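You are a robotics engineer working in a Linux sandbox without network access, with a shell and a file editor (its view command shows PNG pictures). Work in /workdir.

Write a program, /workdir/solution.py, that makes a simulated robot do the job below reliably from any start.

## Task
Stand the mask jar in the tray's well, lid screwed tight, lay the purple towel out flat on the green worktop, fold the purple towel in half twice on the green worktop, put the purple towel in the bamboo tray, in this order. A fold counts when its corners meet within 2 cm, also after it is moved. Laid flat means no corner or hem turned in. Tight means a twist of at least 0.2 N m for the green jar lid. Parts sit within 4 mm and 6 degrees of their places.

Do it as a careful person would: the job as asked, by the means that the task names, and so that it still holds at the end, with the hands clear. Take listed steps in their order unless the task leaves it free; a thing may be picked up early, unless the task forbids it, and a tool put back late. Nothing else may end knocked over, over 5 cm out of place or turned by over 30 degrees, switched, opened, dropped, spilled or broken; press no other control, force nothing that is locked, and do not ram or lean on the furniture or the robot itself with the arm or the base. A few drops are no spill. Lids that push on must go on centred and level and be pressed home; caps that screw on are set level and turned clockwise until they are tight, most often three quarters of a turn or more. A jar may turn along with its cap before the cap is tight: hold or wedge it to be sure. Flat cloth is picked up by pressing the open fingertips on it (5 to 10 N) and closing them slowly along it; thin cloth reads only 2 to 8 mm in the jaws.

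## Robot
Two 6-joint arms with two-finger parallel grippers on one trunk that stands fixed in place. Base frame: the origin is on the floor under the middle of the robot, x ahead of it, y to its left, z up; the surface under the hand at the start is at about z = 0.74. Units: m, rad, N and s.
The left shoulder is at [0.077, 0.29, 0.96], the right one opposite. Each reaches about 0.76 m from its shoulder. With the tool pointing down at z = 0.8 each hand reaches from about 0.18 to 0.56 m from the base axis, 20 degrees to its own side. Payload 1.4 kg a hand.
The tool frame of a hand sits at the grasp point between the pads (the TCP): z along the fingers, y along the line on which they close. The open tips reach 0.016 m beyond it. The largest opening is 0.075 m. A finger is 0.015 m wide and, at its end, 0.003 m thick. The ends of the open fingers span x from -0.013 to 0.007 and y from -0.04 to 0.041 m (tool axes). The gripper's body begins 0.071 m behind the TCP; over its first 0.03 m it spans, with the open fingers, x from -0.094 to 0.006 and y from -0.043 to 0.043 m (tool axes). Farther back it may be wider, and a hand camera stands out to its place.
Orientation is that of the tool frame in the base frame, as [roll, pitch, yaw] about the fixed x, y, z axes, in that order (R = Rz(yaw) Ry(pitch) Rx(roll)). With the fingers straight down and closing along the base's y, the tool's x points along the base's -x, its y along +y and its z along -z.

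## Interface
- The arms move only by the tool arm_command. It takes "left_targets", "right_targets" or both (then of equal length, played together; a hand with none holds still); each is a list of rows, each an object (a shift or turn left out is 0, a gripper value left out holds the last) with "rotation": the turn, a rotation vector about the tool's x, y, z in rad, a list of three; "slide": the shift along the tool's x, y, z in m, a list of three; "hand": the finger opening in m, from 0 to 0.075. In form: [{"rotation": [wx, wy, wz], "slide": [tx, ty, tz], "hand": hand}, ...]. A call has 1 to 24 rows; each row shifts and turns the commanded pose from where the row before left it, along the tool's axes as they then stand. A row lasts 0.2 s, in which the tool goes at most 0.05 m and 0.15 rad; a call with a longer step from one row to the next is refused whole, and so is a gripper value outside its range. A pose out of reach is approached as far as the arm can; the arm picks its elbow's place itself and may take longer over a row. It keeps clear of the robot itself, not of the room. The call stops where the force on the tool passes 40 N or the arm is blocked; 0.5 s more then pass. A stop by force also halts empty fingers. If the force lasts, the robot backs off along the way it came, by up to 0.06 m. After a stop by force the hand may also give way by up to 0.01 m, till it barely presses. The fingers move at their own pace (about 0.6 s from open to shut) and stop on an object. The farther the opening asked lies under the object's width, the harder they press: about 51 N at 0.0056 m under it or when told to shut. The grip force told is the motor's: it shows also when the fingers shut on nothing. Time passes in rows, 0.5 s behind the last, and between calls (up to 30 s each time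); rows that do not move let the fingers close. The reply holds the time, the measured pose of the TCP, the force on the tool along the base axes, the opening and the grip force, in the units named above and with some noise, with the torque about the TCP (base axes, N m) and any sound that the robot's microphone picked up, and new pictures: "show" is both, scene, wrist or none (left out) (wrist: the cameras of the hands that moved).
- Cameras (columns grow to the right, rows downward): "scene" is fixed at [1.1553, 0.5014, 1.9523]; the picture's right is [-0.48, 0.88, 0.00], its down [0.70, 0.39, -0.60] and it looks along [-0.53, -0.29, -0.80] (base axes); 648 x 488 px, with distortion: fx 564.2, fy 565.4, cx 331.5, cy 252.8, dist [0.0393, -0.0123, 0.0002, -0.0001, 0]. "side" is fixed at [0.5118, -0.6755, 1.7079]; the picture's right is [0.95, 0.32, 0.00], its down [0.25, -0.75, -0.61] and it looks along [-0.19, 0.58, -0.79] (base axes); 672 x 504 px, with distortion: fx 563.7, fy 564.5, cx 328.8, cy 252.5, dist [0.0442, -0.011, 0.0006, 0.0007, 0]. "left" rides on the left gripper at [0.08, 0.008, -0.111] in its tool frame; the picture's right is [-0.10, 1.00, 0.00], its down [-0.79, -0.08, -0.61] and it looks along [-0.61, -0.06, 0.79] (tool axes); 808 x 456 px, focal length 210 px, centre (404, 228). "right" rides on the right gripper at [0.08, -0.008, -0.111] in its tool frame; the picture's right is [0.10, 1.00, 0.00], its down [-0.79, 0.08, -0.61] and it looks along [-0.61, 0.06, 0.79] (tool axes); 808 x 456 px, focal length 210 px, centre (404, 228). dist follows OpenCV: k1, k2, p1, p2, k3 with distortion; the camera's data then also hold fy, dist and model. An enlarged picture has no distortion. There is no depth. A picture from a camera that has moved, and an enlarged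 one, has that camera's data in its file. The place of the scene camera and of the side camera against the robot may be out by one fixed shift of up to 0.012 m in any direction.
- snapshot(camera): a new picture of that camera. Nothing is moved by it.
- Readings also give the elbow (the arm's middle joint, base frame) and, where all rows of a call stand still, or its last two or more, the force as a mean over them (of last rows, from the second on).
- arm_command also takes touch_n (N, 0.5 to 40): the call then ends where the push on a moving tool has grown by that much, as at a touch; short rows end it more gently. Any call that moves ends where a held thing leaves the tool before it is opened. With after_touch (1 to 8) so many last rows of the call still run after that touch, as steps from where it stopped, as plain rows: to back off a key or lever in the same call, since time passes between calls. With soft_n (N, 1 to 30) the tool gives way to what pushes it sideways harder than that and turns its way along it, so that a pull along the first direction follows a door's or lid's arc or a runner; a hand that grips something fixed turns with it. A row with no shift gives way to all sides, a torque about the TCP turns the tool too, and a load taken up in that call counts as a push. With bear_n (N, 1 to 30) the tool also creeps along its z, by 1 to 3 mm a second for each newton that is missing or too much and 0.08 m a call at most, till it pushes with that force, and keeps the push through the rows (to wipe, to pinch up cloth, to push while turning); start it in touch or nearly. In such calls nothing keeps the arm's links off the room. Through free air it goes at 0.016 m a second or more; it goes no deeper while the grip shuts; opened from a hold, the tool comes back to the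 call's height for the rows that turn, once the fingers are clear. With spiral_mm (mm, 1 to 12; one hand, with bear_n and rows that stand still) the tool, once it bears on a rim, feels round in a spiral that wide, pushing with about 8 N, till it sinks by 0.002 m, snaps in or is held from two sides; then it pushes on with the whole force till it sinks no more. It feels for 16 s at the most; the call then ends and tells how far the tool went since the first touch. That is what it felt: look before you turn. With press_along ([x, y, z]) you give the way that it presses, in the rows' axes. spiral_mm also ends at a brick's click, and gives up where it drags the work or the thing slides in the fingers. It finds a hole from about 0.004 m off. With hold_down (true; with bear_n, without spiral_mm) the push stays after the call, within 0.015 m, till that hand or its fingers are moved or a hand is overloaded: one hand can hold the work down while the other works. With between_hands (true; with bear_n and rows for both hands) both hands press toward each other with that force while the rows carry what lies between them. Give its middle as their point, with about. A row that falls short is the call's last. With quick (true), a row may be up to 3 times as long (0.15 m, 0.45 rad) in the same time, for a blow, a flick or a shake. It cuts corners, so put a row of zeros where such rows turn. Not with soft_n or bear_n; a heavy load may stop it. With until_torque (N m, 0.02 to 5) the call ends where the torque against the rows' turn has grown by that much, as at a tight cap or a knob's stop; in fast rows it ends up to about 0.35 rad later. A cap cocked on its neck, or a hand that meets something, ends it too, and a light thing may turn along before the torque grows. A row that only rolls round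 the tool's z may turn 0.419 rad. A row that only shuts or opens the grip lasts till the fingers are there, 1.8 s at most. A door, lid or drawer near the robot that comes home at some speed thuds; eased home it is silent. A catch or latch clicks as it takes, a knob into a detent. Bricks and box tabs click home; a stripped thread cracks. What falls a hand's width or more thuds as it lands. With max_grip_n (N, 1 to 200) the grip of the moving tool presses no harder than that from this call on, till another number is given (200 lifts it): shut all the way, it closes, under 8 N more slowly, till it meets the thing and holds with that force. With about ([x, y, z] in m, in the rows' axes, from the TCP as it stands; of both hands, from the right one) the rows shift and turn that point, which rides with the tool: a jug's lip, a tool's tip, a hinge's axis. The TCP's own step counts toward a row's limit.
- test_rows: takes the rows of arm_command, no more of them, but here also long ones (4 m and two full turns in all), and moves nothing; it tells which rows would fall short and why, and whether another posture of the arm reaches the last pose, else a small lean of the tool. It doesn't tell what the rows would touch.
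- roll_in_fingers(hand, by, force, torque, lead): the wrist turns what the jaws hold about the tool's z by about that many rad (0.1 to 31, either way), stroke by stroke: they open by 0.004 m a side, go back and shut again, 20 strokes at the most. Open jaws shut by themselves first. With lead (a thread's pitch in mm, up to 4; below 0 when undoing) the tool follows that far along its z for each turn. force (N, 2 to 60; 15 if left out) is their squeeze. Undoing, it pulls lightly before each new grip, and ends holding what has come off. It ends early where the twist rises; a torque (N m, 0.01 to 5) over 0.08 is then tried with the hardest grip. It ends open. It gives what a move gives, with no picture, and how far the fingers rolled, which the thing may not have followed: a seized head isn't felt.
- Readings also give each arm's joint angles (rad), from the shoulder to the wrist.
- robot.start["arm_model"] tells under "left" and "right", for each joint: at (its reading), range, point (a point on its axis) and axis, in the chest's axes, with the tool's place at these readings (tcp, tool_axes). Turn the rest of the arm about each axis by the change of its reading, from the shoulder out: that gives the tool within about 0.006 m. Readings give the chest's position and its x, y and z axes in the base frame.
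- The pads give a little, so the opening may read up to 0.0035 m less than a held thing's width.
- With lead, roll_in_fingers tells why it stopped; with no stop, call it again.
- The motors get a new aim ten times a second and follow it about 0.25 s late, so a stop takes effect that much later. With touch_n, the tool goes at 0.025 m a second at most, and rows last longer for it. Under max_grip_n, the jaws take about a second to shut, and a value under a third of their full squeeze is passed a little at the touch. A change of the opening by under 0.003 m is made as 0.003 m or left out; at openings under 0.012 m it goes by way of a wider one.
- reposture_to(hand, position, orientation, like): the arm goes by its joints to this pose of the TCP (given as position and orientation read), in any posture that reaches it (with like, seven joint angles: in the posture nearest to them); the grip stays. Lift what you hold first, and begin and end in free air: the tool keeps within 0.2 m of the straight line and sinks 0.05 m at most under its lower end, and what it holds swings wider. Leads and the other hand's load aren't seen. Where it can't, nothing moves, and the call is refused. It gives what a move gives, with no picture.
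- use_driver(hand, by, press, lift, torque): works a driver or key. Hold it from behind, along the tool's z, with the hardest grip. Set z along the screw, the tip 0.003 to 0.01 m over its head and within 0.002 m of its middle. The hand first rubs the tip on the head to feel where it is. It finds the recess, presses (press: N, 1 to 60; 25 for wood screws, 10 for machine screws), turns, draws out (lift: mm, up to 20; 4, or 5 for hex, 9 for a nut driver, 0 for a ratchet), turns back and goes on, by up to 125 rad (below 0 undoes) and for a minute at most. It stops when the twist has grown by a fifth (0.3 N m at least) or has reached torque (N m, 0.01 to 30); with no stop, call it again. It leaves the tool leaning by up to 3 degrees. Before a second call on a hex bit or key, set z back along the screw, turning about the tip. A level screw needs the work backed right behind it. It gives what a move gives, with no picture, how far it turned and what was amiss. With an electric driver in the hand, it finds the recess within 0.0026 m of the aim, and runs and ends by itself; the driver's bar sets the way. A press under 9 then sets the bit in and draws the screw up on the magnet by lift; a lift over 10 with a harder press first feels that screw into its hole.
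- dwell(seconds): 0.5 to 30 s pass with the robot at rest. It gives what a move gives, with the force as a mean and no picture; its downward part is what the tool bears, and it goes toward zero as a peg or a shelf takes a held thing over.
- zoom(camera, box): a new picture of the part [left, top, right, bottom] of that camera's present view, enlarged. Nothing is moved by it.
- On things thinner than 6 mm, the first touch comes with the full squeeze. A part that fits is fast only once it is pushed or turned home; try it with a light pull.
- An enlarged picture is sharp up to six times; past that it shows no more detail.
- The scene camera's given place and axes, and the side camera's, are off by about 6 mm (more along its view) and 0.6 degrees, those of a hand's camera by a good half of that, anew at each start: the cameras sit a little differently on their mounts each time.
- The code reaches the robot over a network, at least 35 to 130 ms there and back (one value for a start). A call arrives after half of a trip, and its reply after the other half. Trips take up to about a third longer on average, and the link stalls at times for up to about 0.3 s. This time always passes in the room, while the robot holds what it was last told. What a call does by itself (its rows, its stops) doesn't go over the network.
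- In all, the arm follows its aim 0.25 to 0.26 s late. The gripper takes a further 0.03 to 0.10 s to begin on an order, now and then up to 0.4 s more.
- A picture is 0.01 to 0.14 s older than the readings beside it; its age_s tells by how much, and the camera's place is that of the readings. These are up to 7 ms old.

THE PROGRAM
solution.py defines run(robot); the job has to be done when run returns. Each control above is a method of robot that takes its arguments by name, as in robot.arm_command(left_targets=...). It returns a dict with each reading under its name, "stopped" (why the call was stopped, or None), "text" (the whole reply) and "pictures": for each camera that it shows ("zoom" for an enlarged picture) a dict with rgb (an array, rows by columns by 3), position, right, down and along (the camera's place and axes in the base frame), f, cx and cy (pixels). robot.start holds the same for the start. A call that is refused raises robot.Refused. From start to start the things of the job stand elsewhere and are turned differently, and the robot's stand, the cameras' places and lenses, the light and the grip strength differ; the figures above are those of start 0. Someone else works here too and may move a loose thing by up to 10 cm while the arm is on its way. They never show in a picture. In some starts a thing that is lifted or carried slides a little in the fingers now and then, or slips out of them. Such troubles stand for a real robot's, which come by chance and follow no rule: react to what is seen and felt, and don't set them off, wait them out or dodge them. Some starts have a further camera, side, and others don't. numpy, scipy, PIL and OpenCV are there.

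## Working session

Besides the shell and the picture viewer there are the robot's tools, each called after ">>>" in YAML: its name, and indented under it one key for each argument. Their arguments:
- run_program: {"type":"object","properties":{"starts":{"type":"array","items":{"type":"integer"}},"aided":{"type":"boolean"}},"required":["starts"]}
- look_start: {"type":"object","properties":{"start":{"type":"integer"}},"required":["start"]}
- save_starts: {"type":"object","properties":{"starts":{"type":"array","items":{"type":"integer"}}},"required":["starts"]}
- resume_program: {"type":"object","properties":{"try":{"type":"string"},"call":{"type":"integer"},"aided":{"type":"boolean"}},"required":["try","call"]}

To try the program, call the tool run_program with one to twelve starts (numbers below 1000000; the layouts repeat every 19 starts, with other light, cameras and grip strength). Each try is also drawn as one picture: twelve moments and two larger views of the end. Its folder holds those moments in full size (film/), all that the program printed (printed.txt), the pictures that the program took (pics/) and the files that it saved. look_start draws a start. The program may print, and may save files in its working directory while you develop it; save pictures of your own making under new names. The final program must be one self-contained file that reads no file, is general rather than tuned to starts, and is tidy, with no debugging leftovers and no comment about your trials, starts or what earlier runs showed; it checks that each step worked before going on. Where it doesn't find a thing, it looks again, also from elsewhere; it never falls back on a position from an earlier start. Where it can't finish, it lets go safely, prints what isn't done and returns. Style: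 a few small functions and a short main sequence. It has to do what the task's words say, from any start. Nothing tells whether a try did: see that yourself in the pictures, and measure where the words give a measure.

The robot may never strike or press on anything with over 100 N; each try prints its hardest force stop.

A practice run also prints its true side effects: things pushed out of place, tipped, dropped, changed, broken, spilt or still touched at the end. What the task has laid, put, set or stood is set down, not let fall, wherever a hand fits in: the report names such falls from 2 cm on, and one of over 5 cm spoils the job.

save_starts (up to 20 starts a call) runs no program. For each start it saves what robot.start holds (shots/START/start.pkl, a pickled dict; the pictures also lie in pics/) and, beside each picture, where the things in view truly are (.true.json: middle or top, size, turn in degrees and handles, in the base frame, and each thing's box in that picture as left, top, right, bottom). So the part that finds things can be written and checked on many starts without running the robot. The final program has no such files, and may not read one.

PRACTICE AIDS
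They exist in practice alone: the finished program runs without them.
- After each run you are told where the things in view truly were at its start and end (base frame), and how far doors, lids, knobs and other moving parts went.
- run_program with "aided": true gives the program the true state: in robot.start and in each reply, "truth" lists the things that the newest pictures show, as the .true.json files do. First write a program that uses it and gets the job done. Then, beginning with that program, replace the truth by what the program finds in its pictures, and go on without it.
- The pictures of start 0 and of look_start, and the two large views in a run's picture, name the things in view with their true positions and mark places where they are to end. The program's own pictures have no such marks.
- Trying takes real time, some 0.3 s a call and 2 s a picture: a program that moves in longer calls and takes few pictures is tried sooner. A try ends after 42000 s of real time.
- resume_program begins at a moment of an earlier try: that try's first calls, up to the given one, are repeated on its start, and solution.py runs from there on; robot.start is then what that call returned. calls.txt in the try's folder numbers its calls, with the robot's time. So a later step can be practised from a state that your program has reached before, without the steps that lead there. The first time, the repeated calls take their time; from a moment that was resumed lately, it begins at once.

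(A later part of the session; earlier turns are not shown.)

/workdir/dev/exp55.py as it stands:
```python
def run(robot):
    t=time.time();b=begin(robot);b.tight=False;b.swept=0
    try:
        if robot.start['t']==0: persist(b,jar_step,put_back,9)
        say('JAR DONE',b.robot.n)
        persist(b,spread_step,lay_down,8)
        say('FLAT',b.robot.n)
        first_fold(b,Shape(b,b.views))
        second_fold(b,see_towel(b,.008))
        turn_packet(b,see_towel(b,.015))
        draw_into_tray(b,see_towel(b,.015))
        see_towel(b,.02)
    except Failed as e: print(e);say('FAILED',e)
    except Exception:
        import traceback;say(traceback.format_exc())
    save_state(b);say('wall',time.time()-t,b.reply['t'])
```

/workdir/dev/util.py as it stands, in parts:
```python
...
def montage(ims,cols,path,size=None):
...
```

View /workdir/pics/m.png

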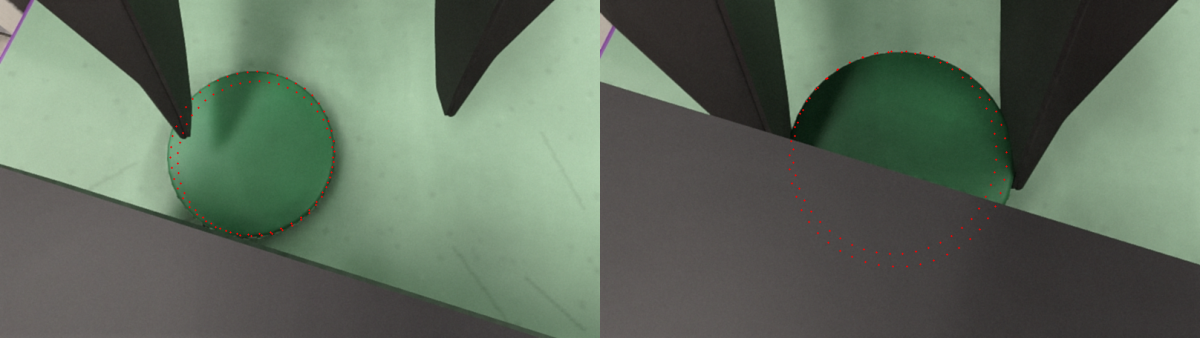

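```bash
cd /workdir/dev; cat > ts.sh <<'E'
# towel log of a run: sh ts.sh run start
sed -n '/JAR DONE/,$p' ../runs/$1_start$2/dev.txt | sed -E 's/ +/ /g; s/\[\[.*\]\] open/open/; s/\[[-0-9. ]*\] Fz/Fz/g; s/approached as far as the arm can//' | cut -c1-${3:-150}
E
for s in 58 59 63 68; do echo "== $s"; sh ts.sh 066 $s | grep -v ' grip '; done
```

```text
== 58
JAR DONE 142
145 shape 0.259 open 0.27 top 68
148 pinch l [562 80 25] Fz 9.6 gap 14.7
153 shape 0.309 open 0.31 top 59
156 pinch l [448 77 29] Fz 11.0 gap 13.9
161 shape 0.307 open 0.32 top 56
164 pinch l [496 89 21] Fz 10.6 gap 4.3
168 shape 0.458 open 0.44 top 56
171 pinch r [472 5 19] Fz 9.6 gap 4.6
179 stretch 0.40 0.02308 0.0042 0.0043
186 shape 0.861 open 0.85 top 24
186 survey 0 [ 4.3 2.7 4.2 103.3] [303. 265.5 423.8 294.5]
191 swept [ 516.5 -107. ] [458. 80.8] [328.3 285. ] l [333 283 20] Fz -0.1 gap 39.6
195 shape 0.960 open 0.94 top 11
195 survey 0.06981 [ 5.6 8.5 0.1 11. ] [420. 261.8 421.5 270. ]
200 swept [516.5 -96.5] [450. 90.4] [307.9 282.4] l [308 283 21] Fz -0.1 gap 39.6
204 shape 0.957 open 0.94 top 11
204 survey 0.14 [ 3.4 8.9 1. 10.3] [424.3 261.8 416.8 271.9]
207 pinch l [460 100 19] Fz 6.6 gap 5.6
212 shape 0.770 open 0.76 top 39
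212 survey 0.24 [ 4.5 12. 153.5 50.5] [421.7 272.3 236.9 264.2]
217 swept [387.5 -81.5] [419. 115.] [497.1 350.2] l [497 346 20] Fz 1.7 gap 40.0
221 shape 0.956 open 0.94 top 16
221 survey 0.17 [12.2 2.7 6.9 6.2] [428.3 264.8 415.2 265.8]
226 swept [495.5 334. ] [455. 139.] [360.6 -89.6] r [363 -90 22] Fz -0.2 gap 40.0
FAILED it did not work in all tries
wall 1037.5798435211182 441.3
== 59
JAR DONE 142
145 shape 0.256 open 0.27 top 70
148 pinch l [445 143 23] Fz 9.6 gap 6.2
152 shape 0.462 open 0.42 top 59
155 pinch r [431 46 19] Fz 7.5 gap 4.3
161 stretch 0.35 0.01961 0.0059 0.0043
168 shape 0.781 open 0.77 top 28
168 survey 0 [ 3.1 5.9 6.2 111.9] [275.5 275.4 406.8 298.7]
173 swept [ 482. -158.] [422.8 29.4] [294.8 232.5] l [313 224 23] Fz 3.1 gap 39.4
177 shape 0.937 open 0.93 top 10
177 survey 0.03491 [ 6.4 8.6 -1.1 12.4] [420.2 264.5 424.5 267.3]
182 swept [ 482. -146.] [415.7 38.8] [279.2 238.9] l [289 237 20] Fz -1.6 gap 39.7
186 shape 0.957 open 0.94 top 9
186 survey 0.14 [ 5.9 12.4 -0.4 10.1] [419.7 262.5 422.9 271.7]
191 swept [347. 226.] [418.3 37.3] [ 576. -148.2] r [570 -136 21] Fz 3.1 gap 40.0
195 shape 0.954 open 0.94 top 13
195 survey 0.17 [ 3.8 10.6 0.7 8.1] [419. 269.5 420.6 265.4]
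198 pinch l [454 21 20] Fz 11.9 gap 4.6
203 shape 0.815 open 0.81 top 51
203 survey 0.24 [ 5.9 9.4 107.1 20.1] [412.9 270.2 295.1 269.7]
208 swept [ 390.5 -137. ] [422. 56.5] [499.4 291.6] l [499 274 21] Fz 2.9 gap 39.7
212 shape 0.873 open 0.86 top 33
212 survey 0.10 [ 3.6 10.1 3.8 52.6] [335.4 270. 428.2 272.9]
217 swept [530. 11.5] [457. 195.9] [310.9 380.9] l [330 376 22] Fz 0.9 gap 39.7
221 shape 0.907 open 0.89 top 18
221 survey 0.17 [18.1 13.6 0. 13.9] [402.3 258.4 418.8 259.7]
226 swept [477.5 377.5] [434.2 189.9] [345.1 -28.9] r [346 -30 20] Fz 0.3 gap 40.2
FAILED it did not work in all tries
wall 998.8397829532623 443.9
== 63
JAR DONE 122
125 shape 0.257 open 0.26 top 74
128 pinch l [518 68 18] Fz 9.9 gap 5.2
132 shape 0.455 open 0.46 top 51
135 pinch r [481 -11 19] Fz 8.1 gap 4.4
142 stretch 0.36 0.01821 0.0049 0.0044
149 shape 0.938 open 0.93 top 23
149 survey -0.06981 [22.3 2.2 9.5 0.7] [429.1 234.1 427.4 264.3]
154 swept [486.5 199. ] [420.7 11.6] [ 278.3 -182.3] r [282 -178 23] Fz 0.2 gap 39.5
158 shape 0.888 open 0.87 top 22
158 survey -0.06981 [ 6.4 13.7 9.7 1.4] [423. 237.1 418.8 260.8]
161 pinch l [332 186 15] Fz 3.5 gap 4.4
164 pinch r [299 -164 21] Fz 5.8 gap 4.2
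170 stretch 0.39 0.02212 0.0044 0.0044
177 shape 0.723 open 0.7 top 26
177 survey 0.14 [ 0.7 75.8 32.2 4.1] [433.4 168.1 424.8 209.9]
177 FAILED the right hand can't reach the towel there
181 shape 0.722 open 0.7 top 26
181 survey 0.14 [ 0.3 77.6 32.7 3.3] [433.7 166.2 425.9 208.9]
184 pinch l [391 173 16] Fz 4.7 gap 4.4
187 pinch r [438 -180 18] Fz 4.3 gap 4.4
193 stretch 0.39 0.02954 0.0044 0.0044
200 shape 0.812 open 0.8 top 25
200 survey 0.03491 [ 0.3 36.7 20.8 0.9] [435.4 202.7 427.1 223.5]
200 FAILED the right hand can't reach the towel there
204 shape 0.813 open 0.8 top 25
204 survey 0.03491 [ 1.5 35.1 20.4 1.3] [433.5 203. 427.1 224.3]
207 pinch l [360 205 15] Fz 3.9 gap 4.4
210 pinch r [377 -151 18] Fz 5.2 gap 4.7
216 stretch 0.39 0.02853 0.0044 0.0044
223 shape 0.740 open 0.73 top 26
223 survey 0.03491 [43.8 3.8 6.3 68.8] [434.4 205.2 418.8 179.4]
228 swept [ 497. -156.5] [433.1 29.9] [298.6 226.8] l [298 225 18] Fz 2.0 gap 40.3
FAILED it did not work in all tries
wall 1248.9320962429047 456.4
== 68
JAR DONE 149
152 shape 0.248 open 0.26 top 70
155 pinch l [513 81 20] Fz 10.9 gap 4.3
159 shape 0.387 open 0.42 top 52
162 pinch r [470 12 18] Fz 8.1 gap 4.6
170 stretch 0.39 0.02883 0.0043 0.0046
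177 shape 0.839 open 0.83 top 24
177 survey 0 [ 1.8 6.5 -2.4 102.5] [294.8 264.9 423.9 301.3]
182 swept [ 480.5 -185. ] [421.3 2.4] [293.3 205.5] l [294 204 17] Fz 1.5 gap 40.6
186 shape 0.952 open 0.94 top 10
186 survey 0.03491 [ 3.5 8. 0.8 10. ] [421.7 264.6 419. 271.8]
189 pinch l [531 185 19] Fz 10.0 gap 4.6
192 pinch r [558 -163 18] Fz 8.7 gap 3.8
198 stretch 0.38 0.02194 0.0046 0.0035
205 shape 0.969 open 0.96 top 24
205 survey 0.03491 [ 6. -0.5 6.8 12.4] [426.1 270.7 422.9 237.2]
210 swept [ 480.5 -167. ] [418.7 20.8] [285.8 215.1] l [293 209 21] Fz 0.6 gap 40.6
214 shape 0.926 open 0.91 top 18
214 survey 0.06981 [4. 5.3 8.2 2.7] [418.4 265.5 421.8 226.1]
217 pinch l [510 210 19] Fz 7.7 gap 4.1
220 pinch r [576 -132 18] Fz 10.1 gap 4.3
226 stretch 0.39 0.0252 0.0041 0.0043
233 shape 0.971 open 0.95 top 21
233 survey 0.03491 [ 2.7 -0.1 27.6 2.4] [432. 269.6 376.9 266.9]
238 swept [ 369.5 -177.5] [425.4 9.9] [546.8 218.1] l [543 205 20] Fz 2.4 gap 39.4
242 shape 0.894 open 0.89 top 24
242 survey -0.03491 [11.1 18.6 -4. 7.9] [395.3 269.5 379.2 275.5]
245 pinch l [341 205 16] Fz 4.2 gap 4.3
248 pinch r [340 -121 18] Fz 5.9 gap 4.6
254 stretch 0.36 0.0202 0.0043 0.0046
261 shape 0.806 open 0.77 top 24
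261 survey 0 [ 0.5 37. 36.8 4. ] [429.8 207. 425.3 204.1]
261 FAILED the right hand can't reach the towel there
FAILED it did not work in all tries
wall 1315.6819732189178 518.5
```

```bash
cd /workdir/dev; cat > mr.py <<'E'
import sys,glob,re
from util import *
run=sys.argv[1];w=int(sys.argv[2]);n=int(sys.argv[3]);ims=[]
for s in sys.argv[4:]:
    s,_,k=s.partition(':');k=int(k or 0)
    fs=sorted(glob.glob(f'/workdir/runs/{run}_start{s}/o*.png'),key=lambda f:int(re.findall(r'o(\d+)',f)[-1]))[k:k+n];row=[]
    for f in fs:
        i=cv2.imread(f)[40:450,20:560,::-1];i=cv2.resize(i,(w,w*410//540),interpolation=cv2.INTER_AREA)
        cv2.putText(i,s+'/'+re.findall(r'o(\d+)',f)[-1],(2,12),0,.42,(255,255,255),1);row.append(i)
    ims+=row+[0*row[0]]*(n-len(row))
montage(ims,n,'/workdir/pics/m.png')
E
python3 mr.py 066 196 10 58 59 60 61 63 66 68
```

```text
(no output)
```

View /workdir/pics/m.png

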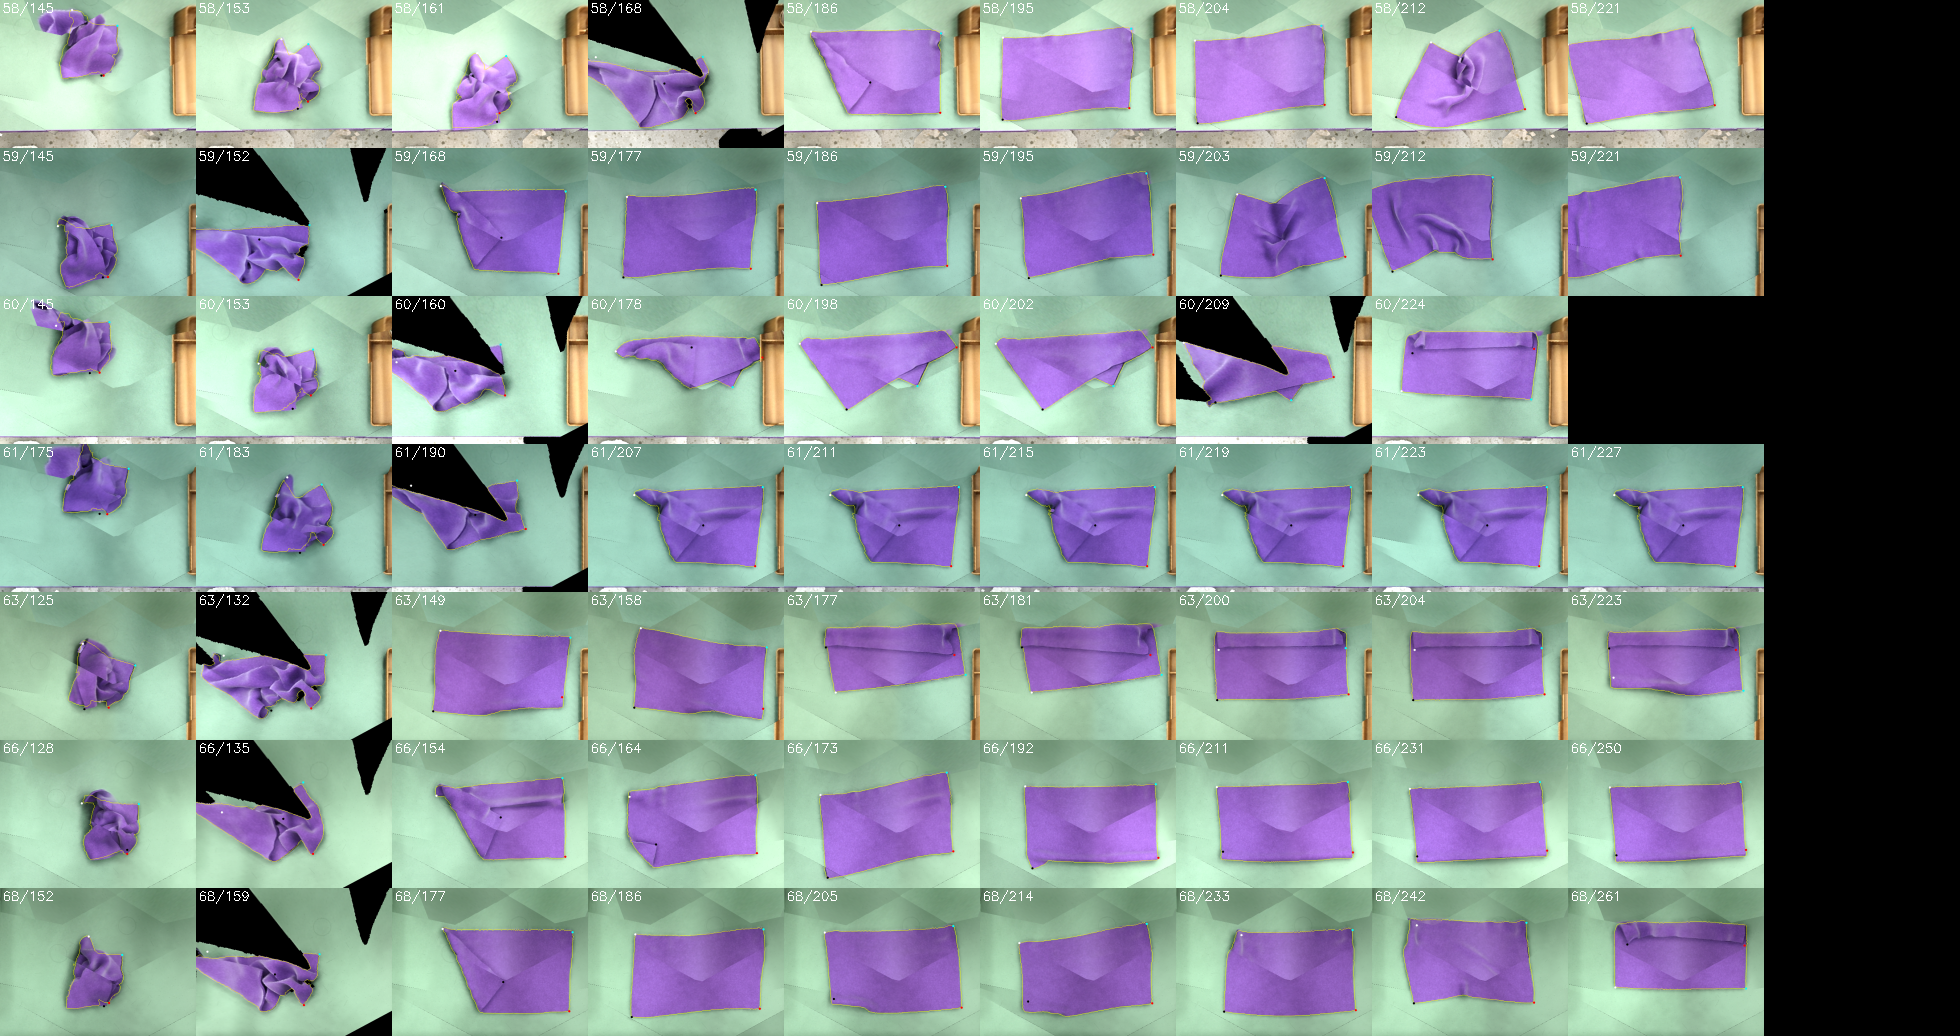

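```bash
cd /workdir/dev; wc -l parts/*.py harness.py exp55.py; cat parts/a_motion.py
```

```text
  293 parts/a_motion.py
  327 parts/b_vision.py
  120 parts/c_things.py
  347 parts/d_jar.py
  251 parts/e_towel.py
  122 parts/f_fold.py
    4 parts/z_trace.py
  273 harness.py
   16 exp55.py
 1753 total
"""Close the mask jar and stand it in the tray's well; spread the towel, fold it twice and lay it in the tray."""
from functools import cached_property

import cv2
import numpy as np
from scipy import ndimage
from scipy.optimize import least_squares
from scipy.spatial.transform import Rotation

TOP = 0.74                      # height of the worktop
BAR = 0.15                      # how far forward the robot's own frame reaches
TIP = 0.016                     # how far the fingertips reach beyond the TCP
OPEN = 0.075
JOINTS = [0, 1, 3, 4, 5, 6]     # the readings that belong to real joints
STRAIGHTEST = 0.55              # the least elbow reading that is used
UP = np.array([0.0, 0.0, 1.0])
CAMERA = np.array([0.08, 0.0, -0.111])      # in the tool's axes, like the corners of the gripper's body and of the camera
HAND = np.array([[x, side * y, z] for x, y, z in ((-0.096, 0.05, -0.07), (-0.096, 0.05, -0.11), (0.1, 0.03, -0.098), (0.1, 0.03, -0.13))
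                 for side in (-1, 1)])


class Failed(Exception):
    """A step could not be done."""


# ---------------------------------------------------------------- geometry

def turn(vector):
    return cv2.Rodrigues(np.asarray(vector, float))[0]


def turn_between(first, second):
    return Rotation.from_matrix(second @ first.T).as_rotvec()


def facing(yaw=0.0, pitch=0.0, roll=0.0):
    """Fingers down, the camera looking toward yaw; pitch swings the fingertips that way."""
    return turn([0, 0, yaw]) @ turn([0, -pitch, 0]) @ turn([roll, 0, 0]) @ np.diag([-1.0, 1.0, -1.0])


def at(point, height):
    """The place that lies by height over the worktop at a point of it."""
    return np.array([point[0], point[1], TOP + height])


def norm(vector):
    return np.linalg.norm(vector, axis=-1)


def unit(vector):
    return vector / np.maximum(norm(vector), 1e-9)[..., None]


def heading(vector):
    return np.arctan2(vector[1], vector[0])


def toward(angle):
    return np.array([np.cos(angle), np.sin(angle)])


def wrap(angle):
    return (angle + np.pi) % (2 * np.pi) - np.pi


def shifted(pose, shift):
    return pose[0] + shift, pose[1]


def backed_off(pose, by):
    return shifted(pose, -by * pose[1][:, 2])


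def raised(pose, height):
    return shifted(pose, max(0, TOP + height - pose[0][2]) * UP)


def in_front(pose):
    """The pose, moved out to where the hand can turn clear of the robot's frame."""
    return shifted(pose, [max(0, BAR + 0.12 - pose[0][0]), 0, 0])


def square_up(matrix):
    u, _, v = np.linalg.svd(matrix)
    return u @ v


# ---------------------------------------------------------------- arms

class Arm:
    """One arm's kinematics, with the errors of its readings: joint zeros, base place and tilt, camera mount."""

    def __init__(self, side, start):
        model = start["arm_model"][side]
        chest = np.array(start["chest position"])
        self.side, self.sign = side, 1 if side == "left" else -1
        self.zero = np.array(model["at"])[JOINTS]
        self.limits = np.array(model["range"])[JOINTS]
        self.points = np.array(model["point"])[JOINTS] + chest
        self.axes = unit(np.array(model["axis"])[JOINTS])
        self.tool = np.array(model["tcp"]) + chest, square_up(np.array(model["tool_axes"]).T)
        self.errors = np.zeros(17)
        self.read(start)
        self.aim, self.lost, self.load = self.measured, False, None

    def read(self, reply):
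        self.reply = reply
        self.joints = np.array(reply[self.side + "_joint angles"])[JOINTS]
        self.measured = (np.array(reply[self.side + "_position"]),
                         Rotation.from_euler("xyz", reply[self.side + "_orientation"]).as_matrix())
        self.gap = reply[self.side + "_finger_gap"]

    def chain(self, joints):
        axes, shift, points, ways = np.eye(3), np.zeros(3), [], []
        for point, axis, angle in zip(self.points, self.axes, joints - self.zero):
            points.append(axes @ point + shift)
            ways.append(axes @ axis)
            step = turn(axis * angle)
            shift, axes = shift + axes @ (point - step @ point), axes @ step
        return axes @ self.tool[0] + shift, axes @ self.tool[1], np.array(points), np.array(ways)

    def corrected(self, joints, place, axes, errors, mount=False):
        """Where a frame that rides on the hand truly is, given where it was read."""
        read, true = self.chain(joints), self.chain(joints + errors[:6])
        place, axes = read[1].T @ (place - read[0]), read[1].T @ axes
        if mount:
            place, axes = place + errors[11:14], turn(errors[14:17]) @ axes
        tilt = turn([*errors[9:11], 0])
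        place = true[0] + true[1] @ place - self.points[0]
        return self.points[0] + errors[6:9] + tilt @ place, tilt @ true[1] @ axes

    @property
    def pose(self):
        return self.corrected(self.joints, *self.measured, self.errors)

    def solve(self, place, axes):
        """The joint readings at which the tool truly has this pose, or None where it is out of reach."""
        tilt = turn([*self.errors[9:11], 0])
        place, axes = self.points[0] + tilt.T @ (place - self.points[0] - self.errors[6:9]), tilt.T @ axes
        wrist = place - 0.044 * axes[:, 0] - 0.186 * axes[:, 2] - self.points[0]
        swing = heading(wrist)
        x, y, z = (turn([0, 0, -swing]) @ axes).T
        joints = np.array([-self.sign * swing, 0.5, 1.5, 1.0 - np.arctan2(z[0], -z[2]),
                           np.pi / 2 - self.sign * np.arcsin(z[1]), self.sign * np.arctan2(-x[1], y[1])])
        for _ in range(30):
            now, now_axes, points, ways = self.chain(joints)
            miss = np.r_[place - now, turn_between(now_axes, axes)]
            if norm(miss) < 1e-5:
                joints = joints - self.errors[:6]
                inside = (joints > self.limits[:, 0] + 0.04) & (joints < self.limits[:, 1] - 0.04)
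                return joints if inside.all() and joints[2] > STRAIGHTEST else None
            slope = np.c_[np.cross(ways, now - points), ways].T
            step = np.linalg.solve(slope.T @ slope + 1e-6 * np.eye(6), slope.T @ miss)
            joints = joints + step * min(1.0, 0.4 / abs(step).max())
        return None

    def reaches(self, *poses):
        return all(self.solve(*pose) is not None for pose in poses)

    def lean(self, place, axes):
        """The axes with the fingertips swung outward no more than it takes to reach the place."""
        across = np.cross(unit((place - self.points[0]) * [1, 1, 0]), UP)
        for angle in np.arange(0, 1.5, 0.04):
            if self.reaches((place, turn(angle * across) @ axes)):
                return turn(angle * across) @ axes
        raise Failed(f"the {self.side} hand can't reach {np.round(place, 2)}")

    def rows_to(self, poses):
        """The rows that lead the commanded pose through these true poses, and the pose at which they leave it."""
        rows, aim = [], self.aim
        for place, axes in poses:
            goal = self.chain(self.solve(place, self.lean(place, axes)))[:2]
            rows.append({"slide": (aim[1].T @ (goal[0] - aim[0])).tolist(),
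                         "rotation": (aim[1].T @ turn_between(aim[1], goal[1])).tolist()})
            aim = goal
        return rows, aim

    @property
    def aimed(self):
        return self.corrected(self.joints, *self.aim, self.errors)

    def give(self, place, force):
        """How far below a surface the soft arm has to be aimed to press on it with this force."""
        return force * norm(np.array(place[:2]) - self.points[1, :2]) ** 2 / 60


def blend(first, second, share):
    return first[0] + share * (second[0] - first[0]), turn(share * turn_between(first[1], second[1])) @ first[1]


def fill_in(paths, step):
    """The arms' paths with poses put between, so that they keep pace and no row is longer than step."""
    poses, last = {arm: [] for arm in paths}, {arm: arm.aimed for arm in paths}
    for goals in zip(*paths.values()):
        goals = dict(zip(paths, goals))
        count = max(max(norm(goal[0] - last[arm][0]), norm(turn_between(last[arm][1], goal[1])) * 0.27) / step
                    for arm, goal in goals.items())
        count = int(np.ceil(count - 0.01))
        for arm, goal in goals.items():
            poses[arm] += [blend(last[arm], goal, (i + 1) / count) for i in range(count)]
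        last = goals
    return poses


class Body:
    """The robot, moved in true poses."""

    def __init__(self, robot):
        self.robot = robot
        self.left, self.right = self.arms = Arm("left", robot.start), Arm("right", robot.start)
        self.reply = robot.start

    def other(self, arm):
        return self.right if arm is self.left else self.left

    def take(self, reply):
        self.reply = reply
        for arm in self.arms:
            arm.read(reply)
        return reply

    def send(self, rows, **options):
        """Plays rows for one or both arms; gives why they were cut short, or None."""
        for first in range(0, max(map(len, rows.values())), 24):
            targets = {arm.side + "_targets": part[first:first + 24] for arm, part in rows.items()}
            reply = self.take(self.robot.arm_command(**targets, **options))
            if reply["stopped"] or "approached as far as" in reply["text"]:
                for arm in rows:
                    arm.aim, arm.lost = arm.measured, True
                return reply["stopped"] or "out of reach"
        return None

    def move(self, paths, step=0.035, hand=None, rest=1, **options):
        """Takes the arms through their poses together. hand: an opening, or those at the start and the end."""
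        for _ in range(6):
            plans = {arm: arm.rows_to(poses) for arm, poses in fill_in(paths, step).items()}
            if all(norm(row["slide"]) < 0.049 and norm(row["rotation"]) < 0.148 for rows, _ in plans.values() for row in rows):
                break
            step *= 0.8
        else:
            raise Failed("no smooth path was found")
        for arm, (rows, aim) in plans.items():
            arm.aim = aim
            if hand is not None:
                for row, opening in zip(rows, np.linspace(*np.broadcast_to(hand, 2), len(rows) + 1)[1:]):
                    row["hand"] = float(opening)
        return self.send({arm: rows + [{}] * rest for arm, (rows, _) in plans.items()}, **options)

    def go(self, arm, *poses, **options):
        return self.move({arm: poses}, **options)

    def grip(self, arms, opening, force=200):
        return self.send({arm: [{"hand": opening}] for arm in arms}, max_grip_n=force)

    def settle(self, arm, *poses):
        """Goes through the poses, each time making up for how far the soft arm stayed off the one before."""
        for place, axes in poses:
            aimed, now = arm.aimed, arm.pose
            if self.go(arm, (place + aimed[0] - now[0], aimed[1] @ now[1].T @ axes), step=0.02, rest=2):
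                raise Failed(f"the {arm.side} hand met something")

    def travel(self, goals, height=0.14, **options):
        """Takes the hands up to a height, across, and down to their goals."""
        for arm in goals:
            if arm.lost:
                self.go(arm, raised(arm.aimed, height))
                self.renew_aim(arm)
        ways = {arm: [raised(arm.aimed, 0.07), in_front(raised(arm.aimed, height)), in_front(raised(goal, height)),
                      raised(goal, 0.07), goal] for arm, goal in goals.items()}
        if self.move(ways, **options):
            raise Failed("a hand was stopped on its way")

    def renew_aim(self, arm):
        """After a stop the commanded pose isn't known exactly: this sets it anew."""
        angles = Rotation.from_matrix(arm.aim[1]).as_euler("xyz")
        try:
            self.take(self.robot.reposture_to(hand=arm.side, position=arm.aim[0].tolist(), orientation=angles.tolist(),
                                              like=self.reply[arm.side + "_joint angles"]))
            arm.lost = False
        except self.robot.Refused:
            arm.aim = arm.measured

    def fits(self, arm, *poses):
        """Whether the arm reaches the poses with its hand clear of the furniture and of the robot itself."""
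        x, y, height = np.concatenate([place + HAND @ axes.T - TOP * UP for place, axes in poses]).T
        beyond = np.maximum(y - self.worktop.left, self.worktop.right - y)
        if ((x > self.worktop.far - 0.01) | (height < 0.012) | (beyond > 0) & (height < 0.09)
                | (beyond > 0.12) & (height < 0.2)).any() or not arm.reaches(*poses):
            return False
        if x.min() > BAR + 0.03:
            return True
        rows = arm.rows_to([in_front(poses[0]), *poses])[0]
        return "short" not in self.robot.test_rows(**{arm.side + "_targets": rows})["text"]
```

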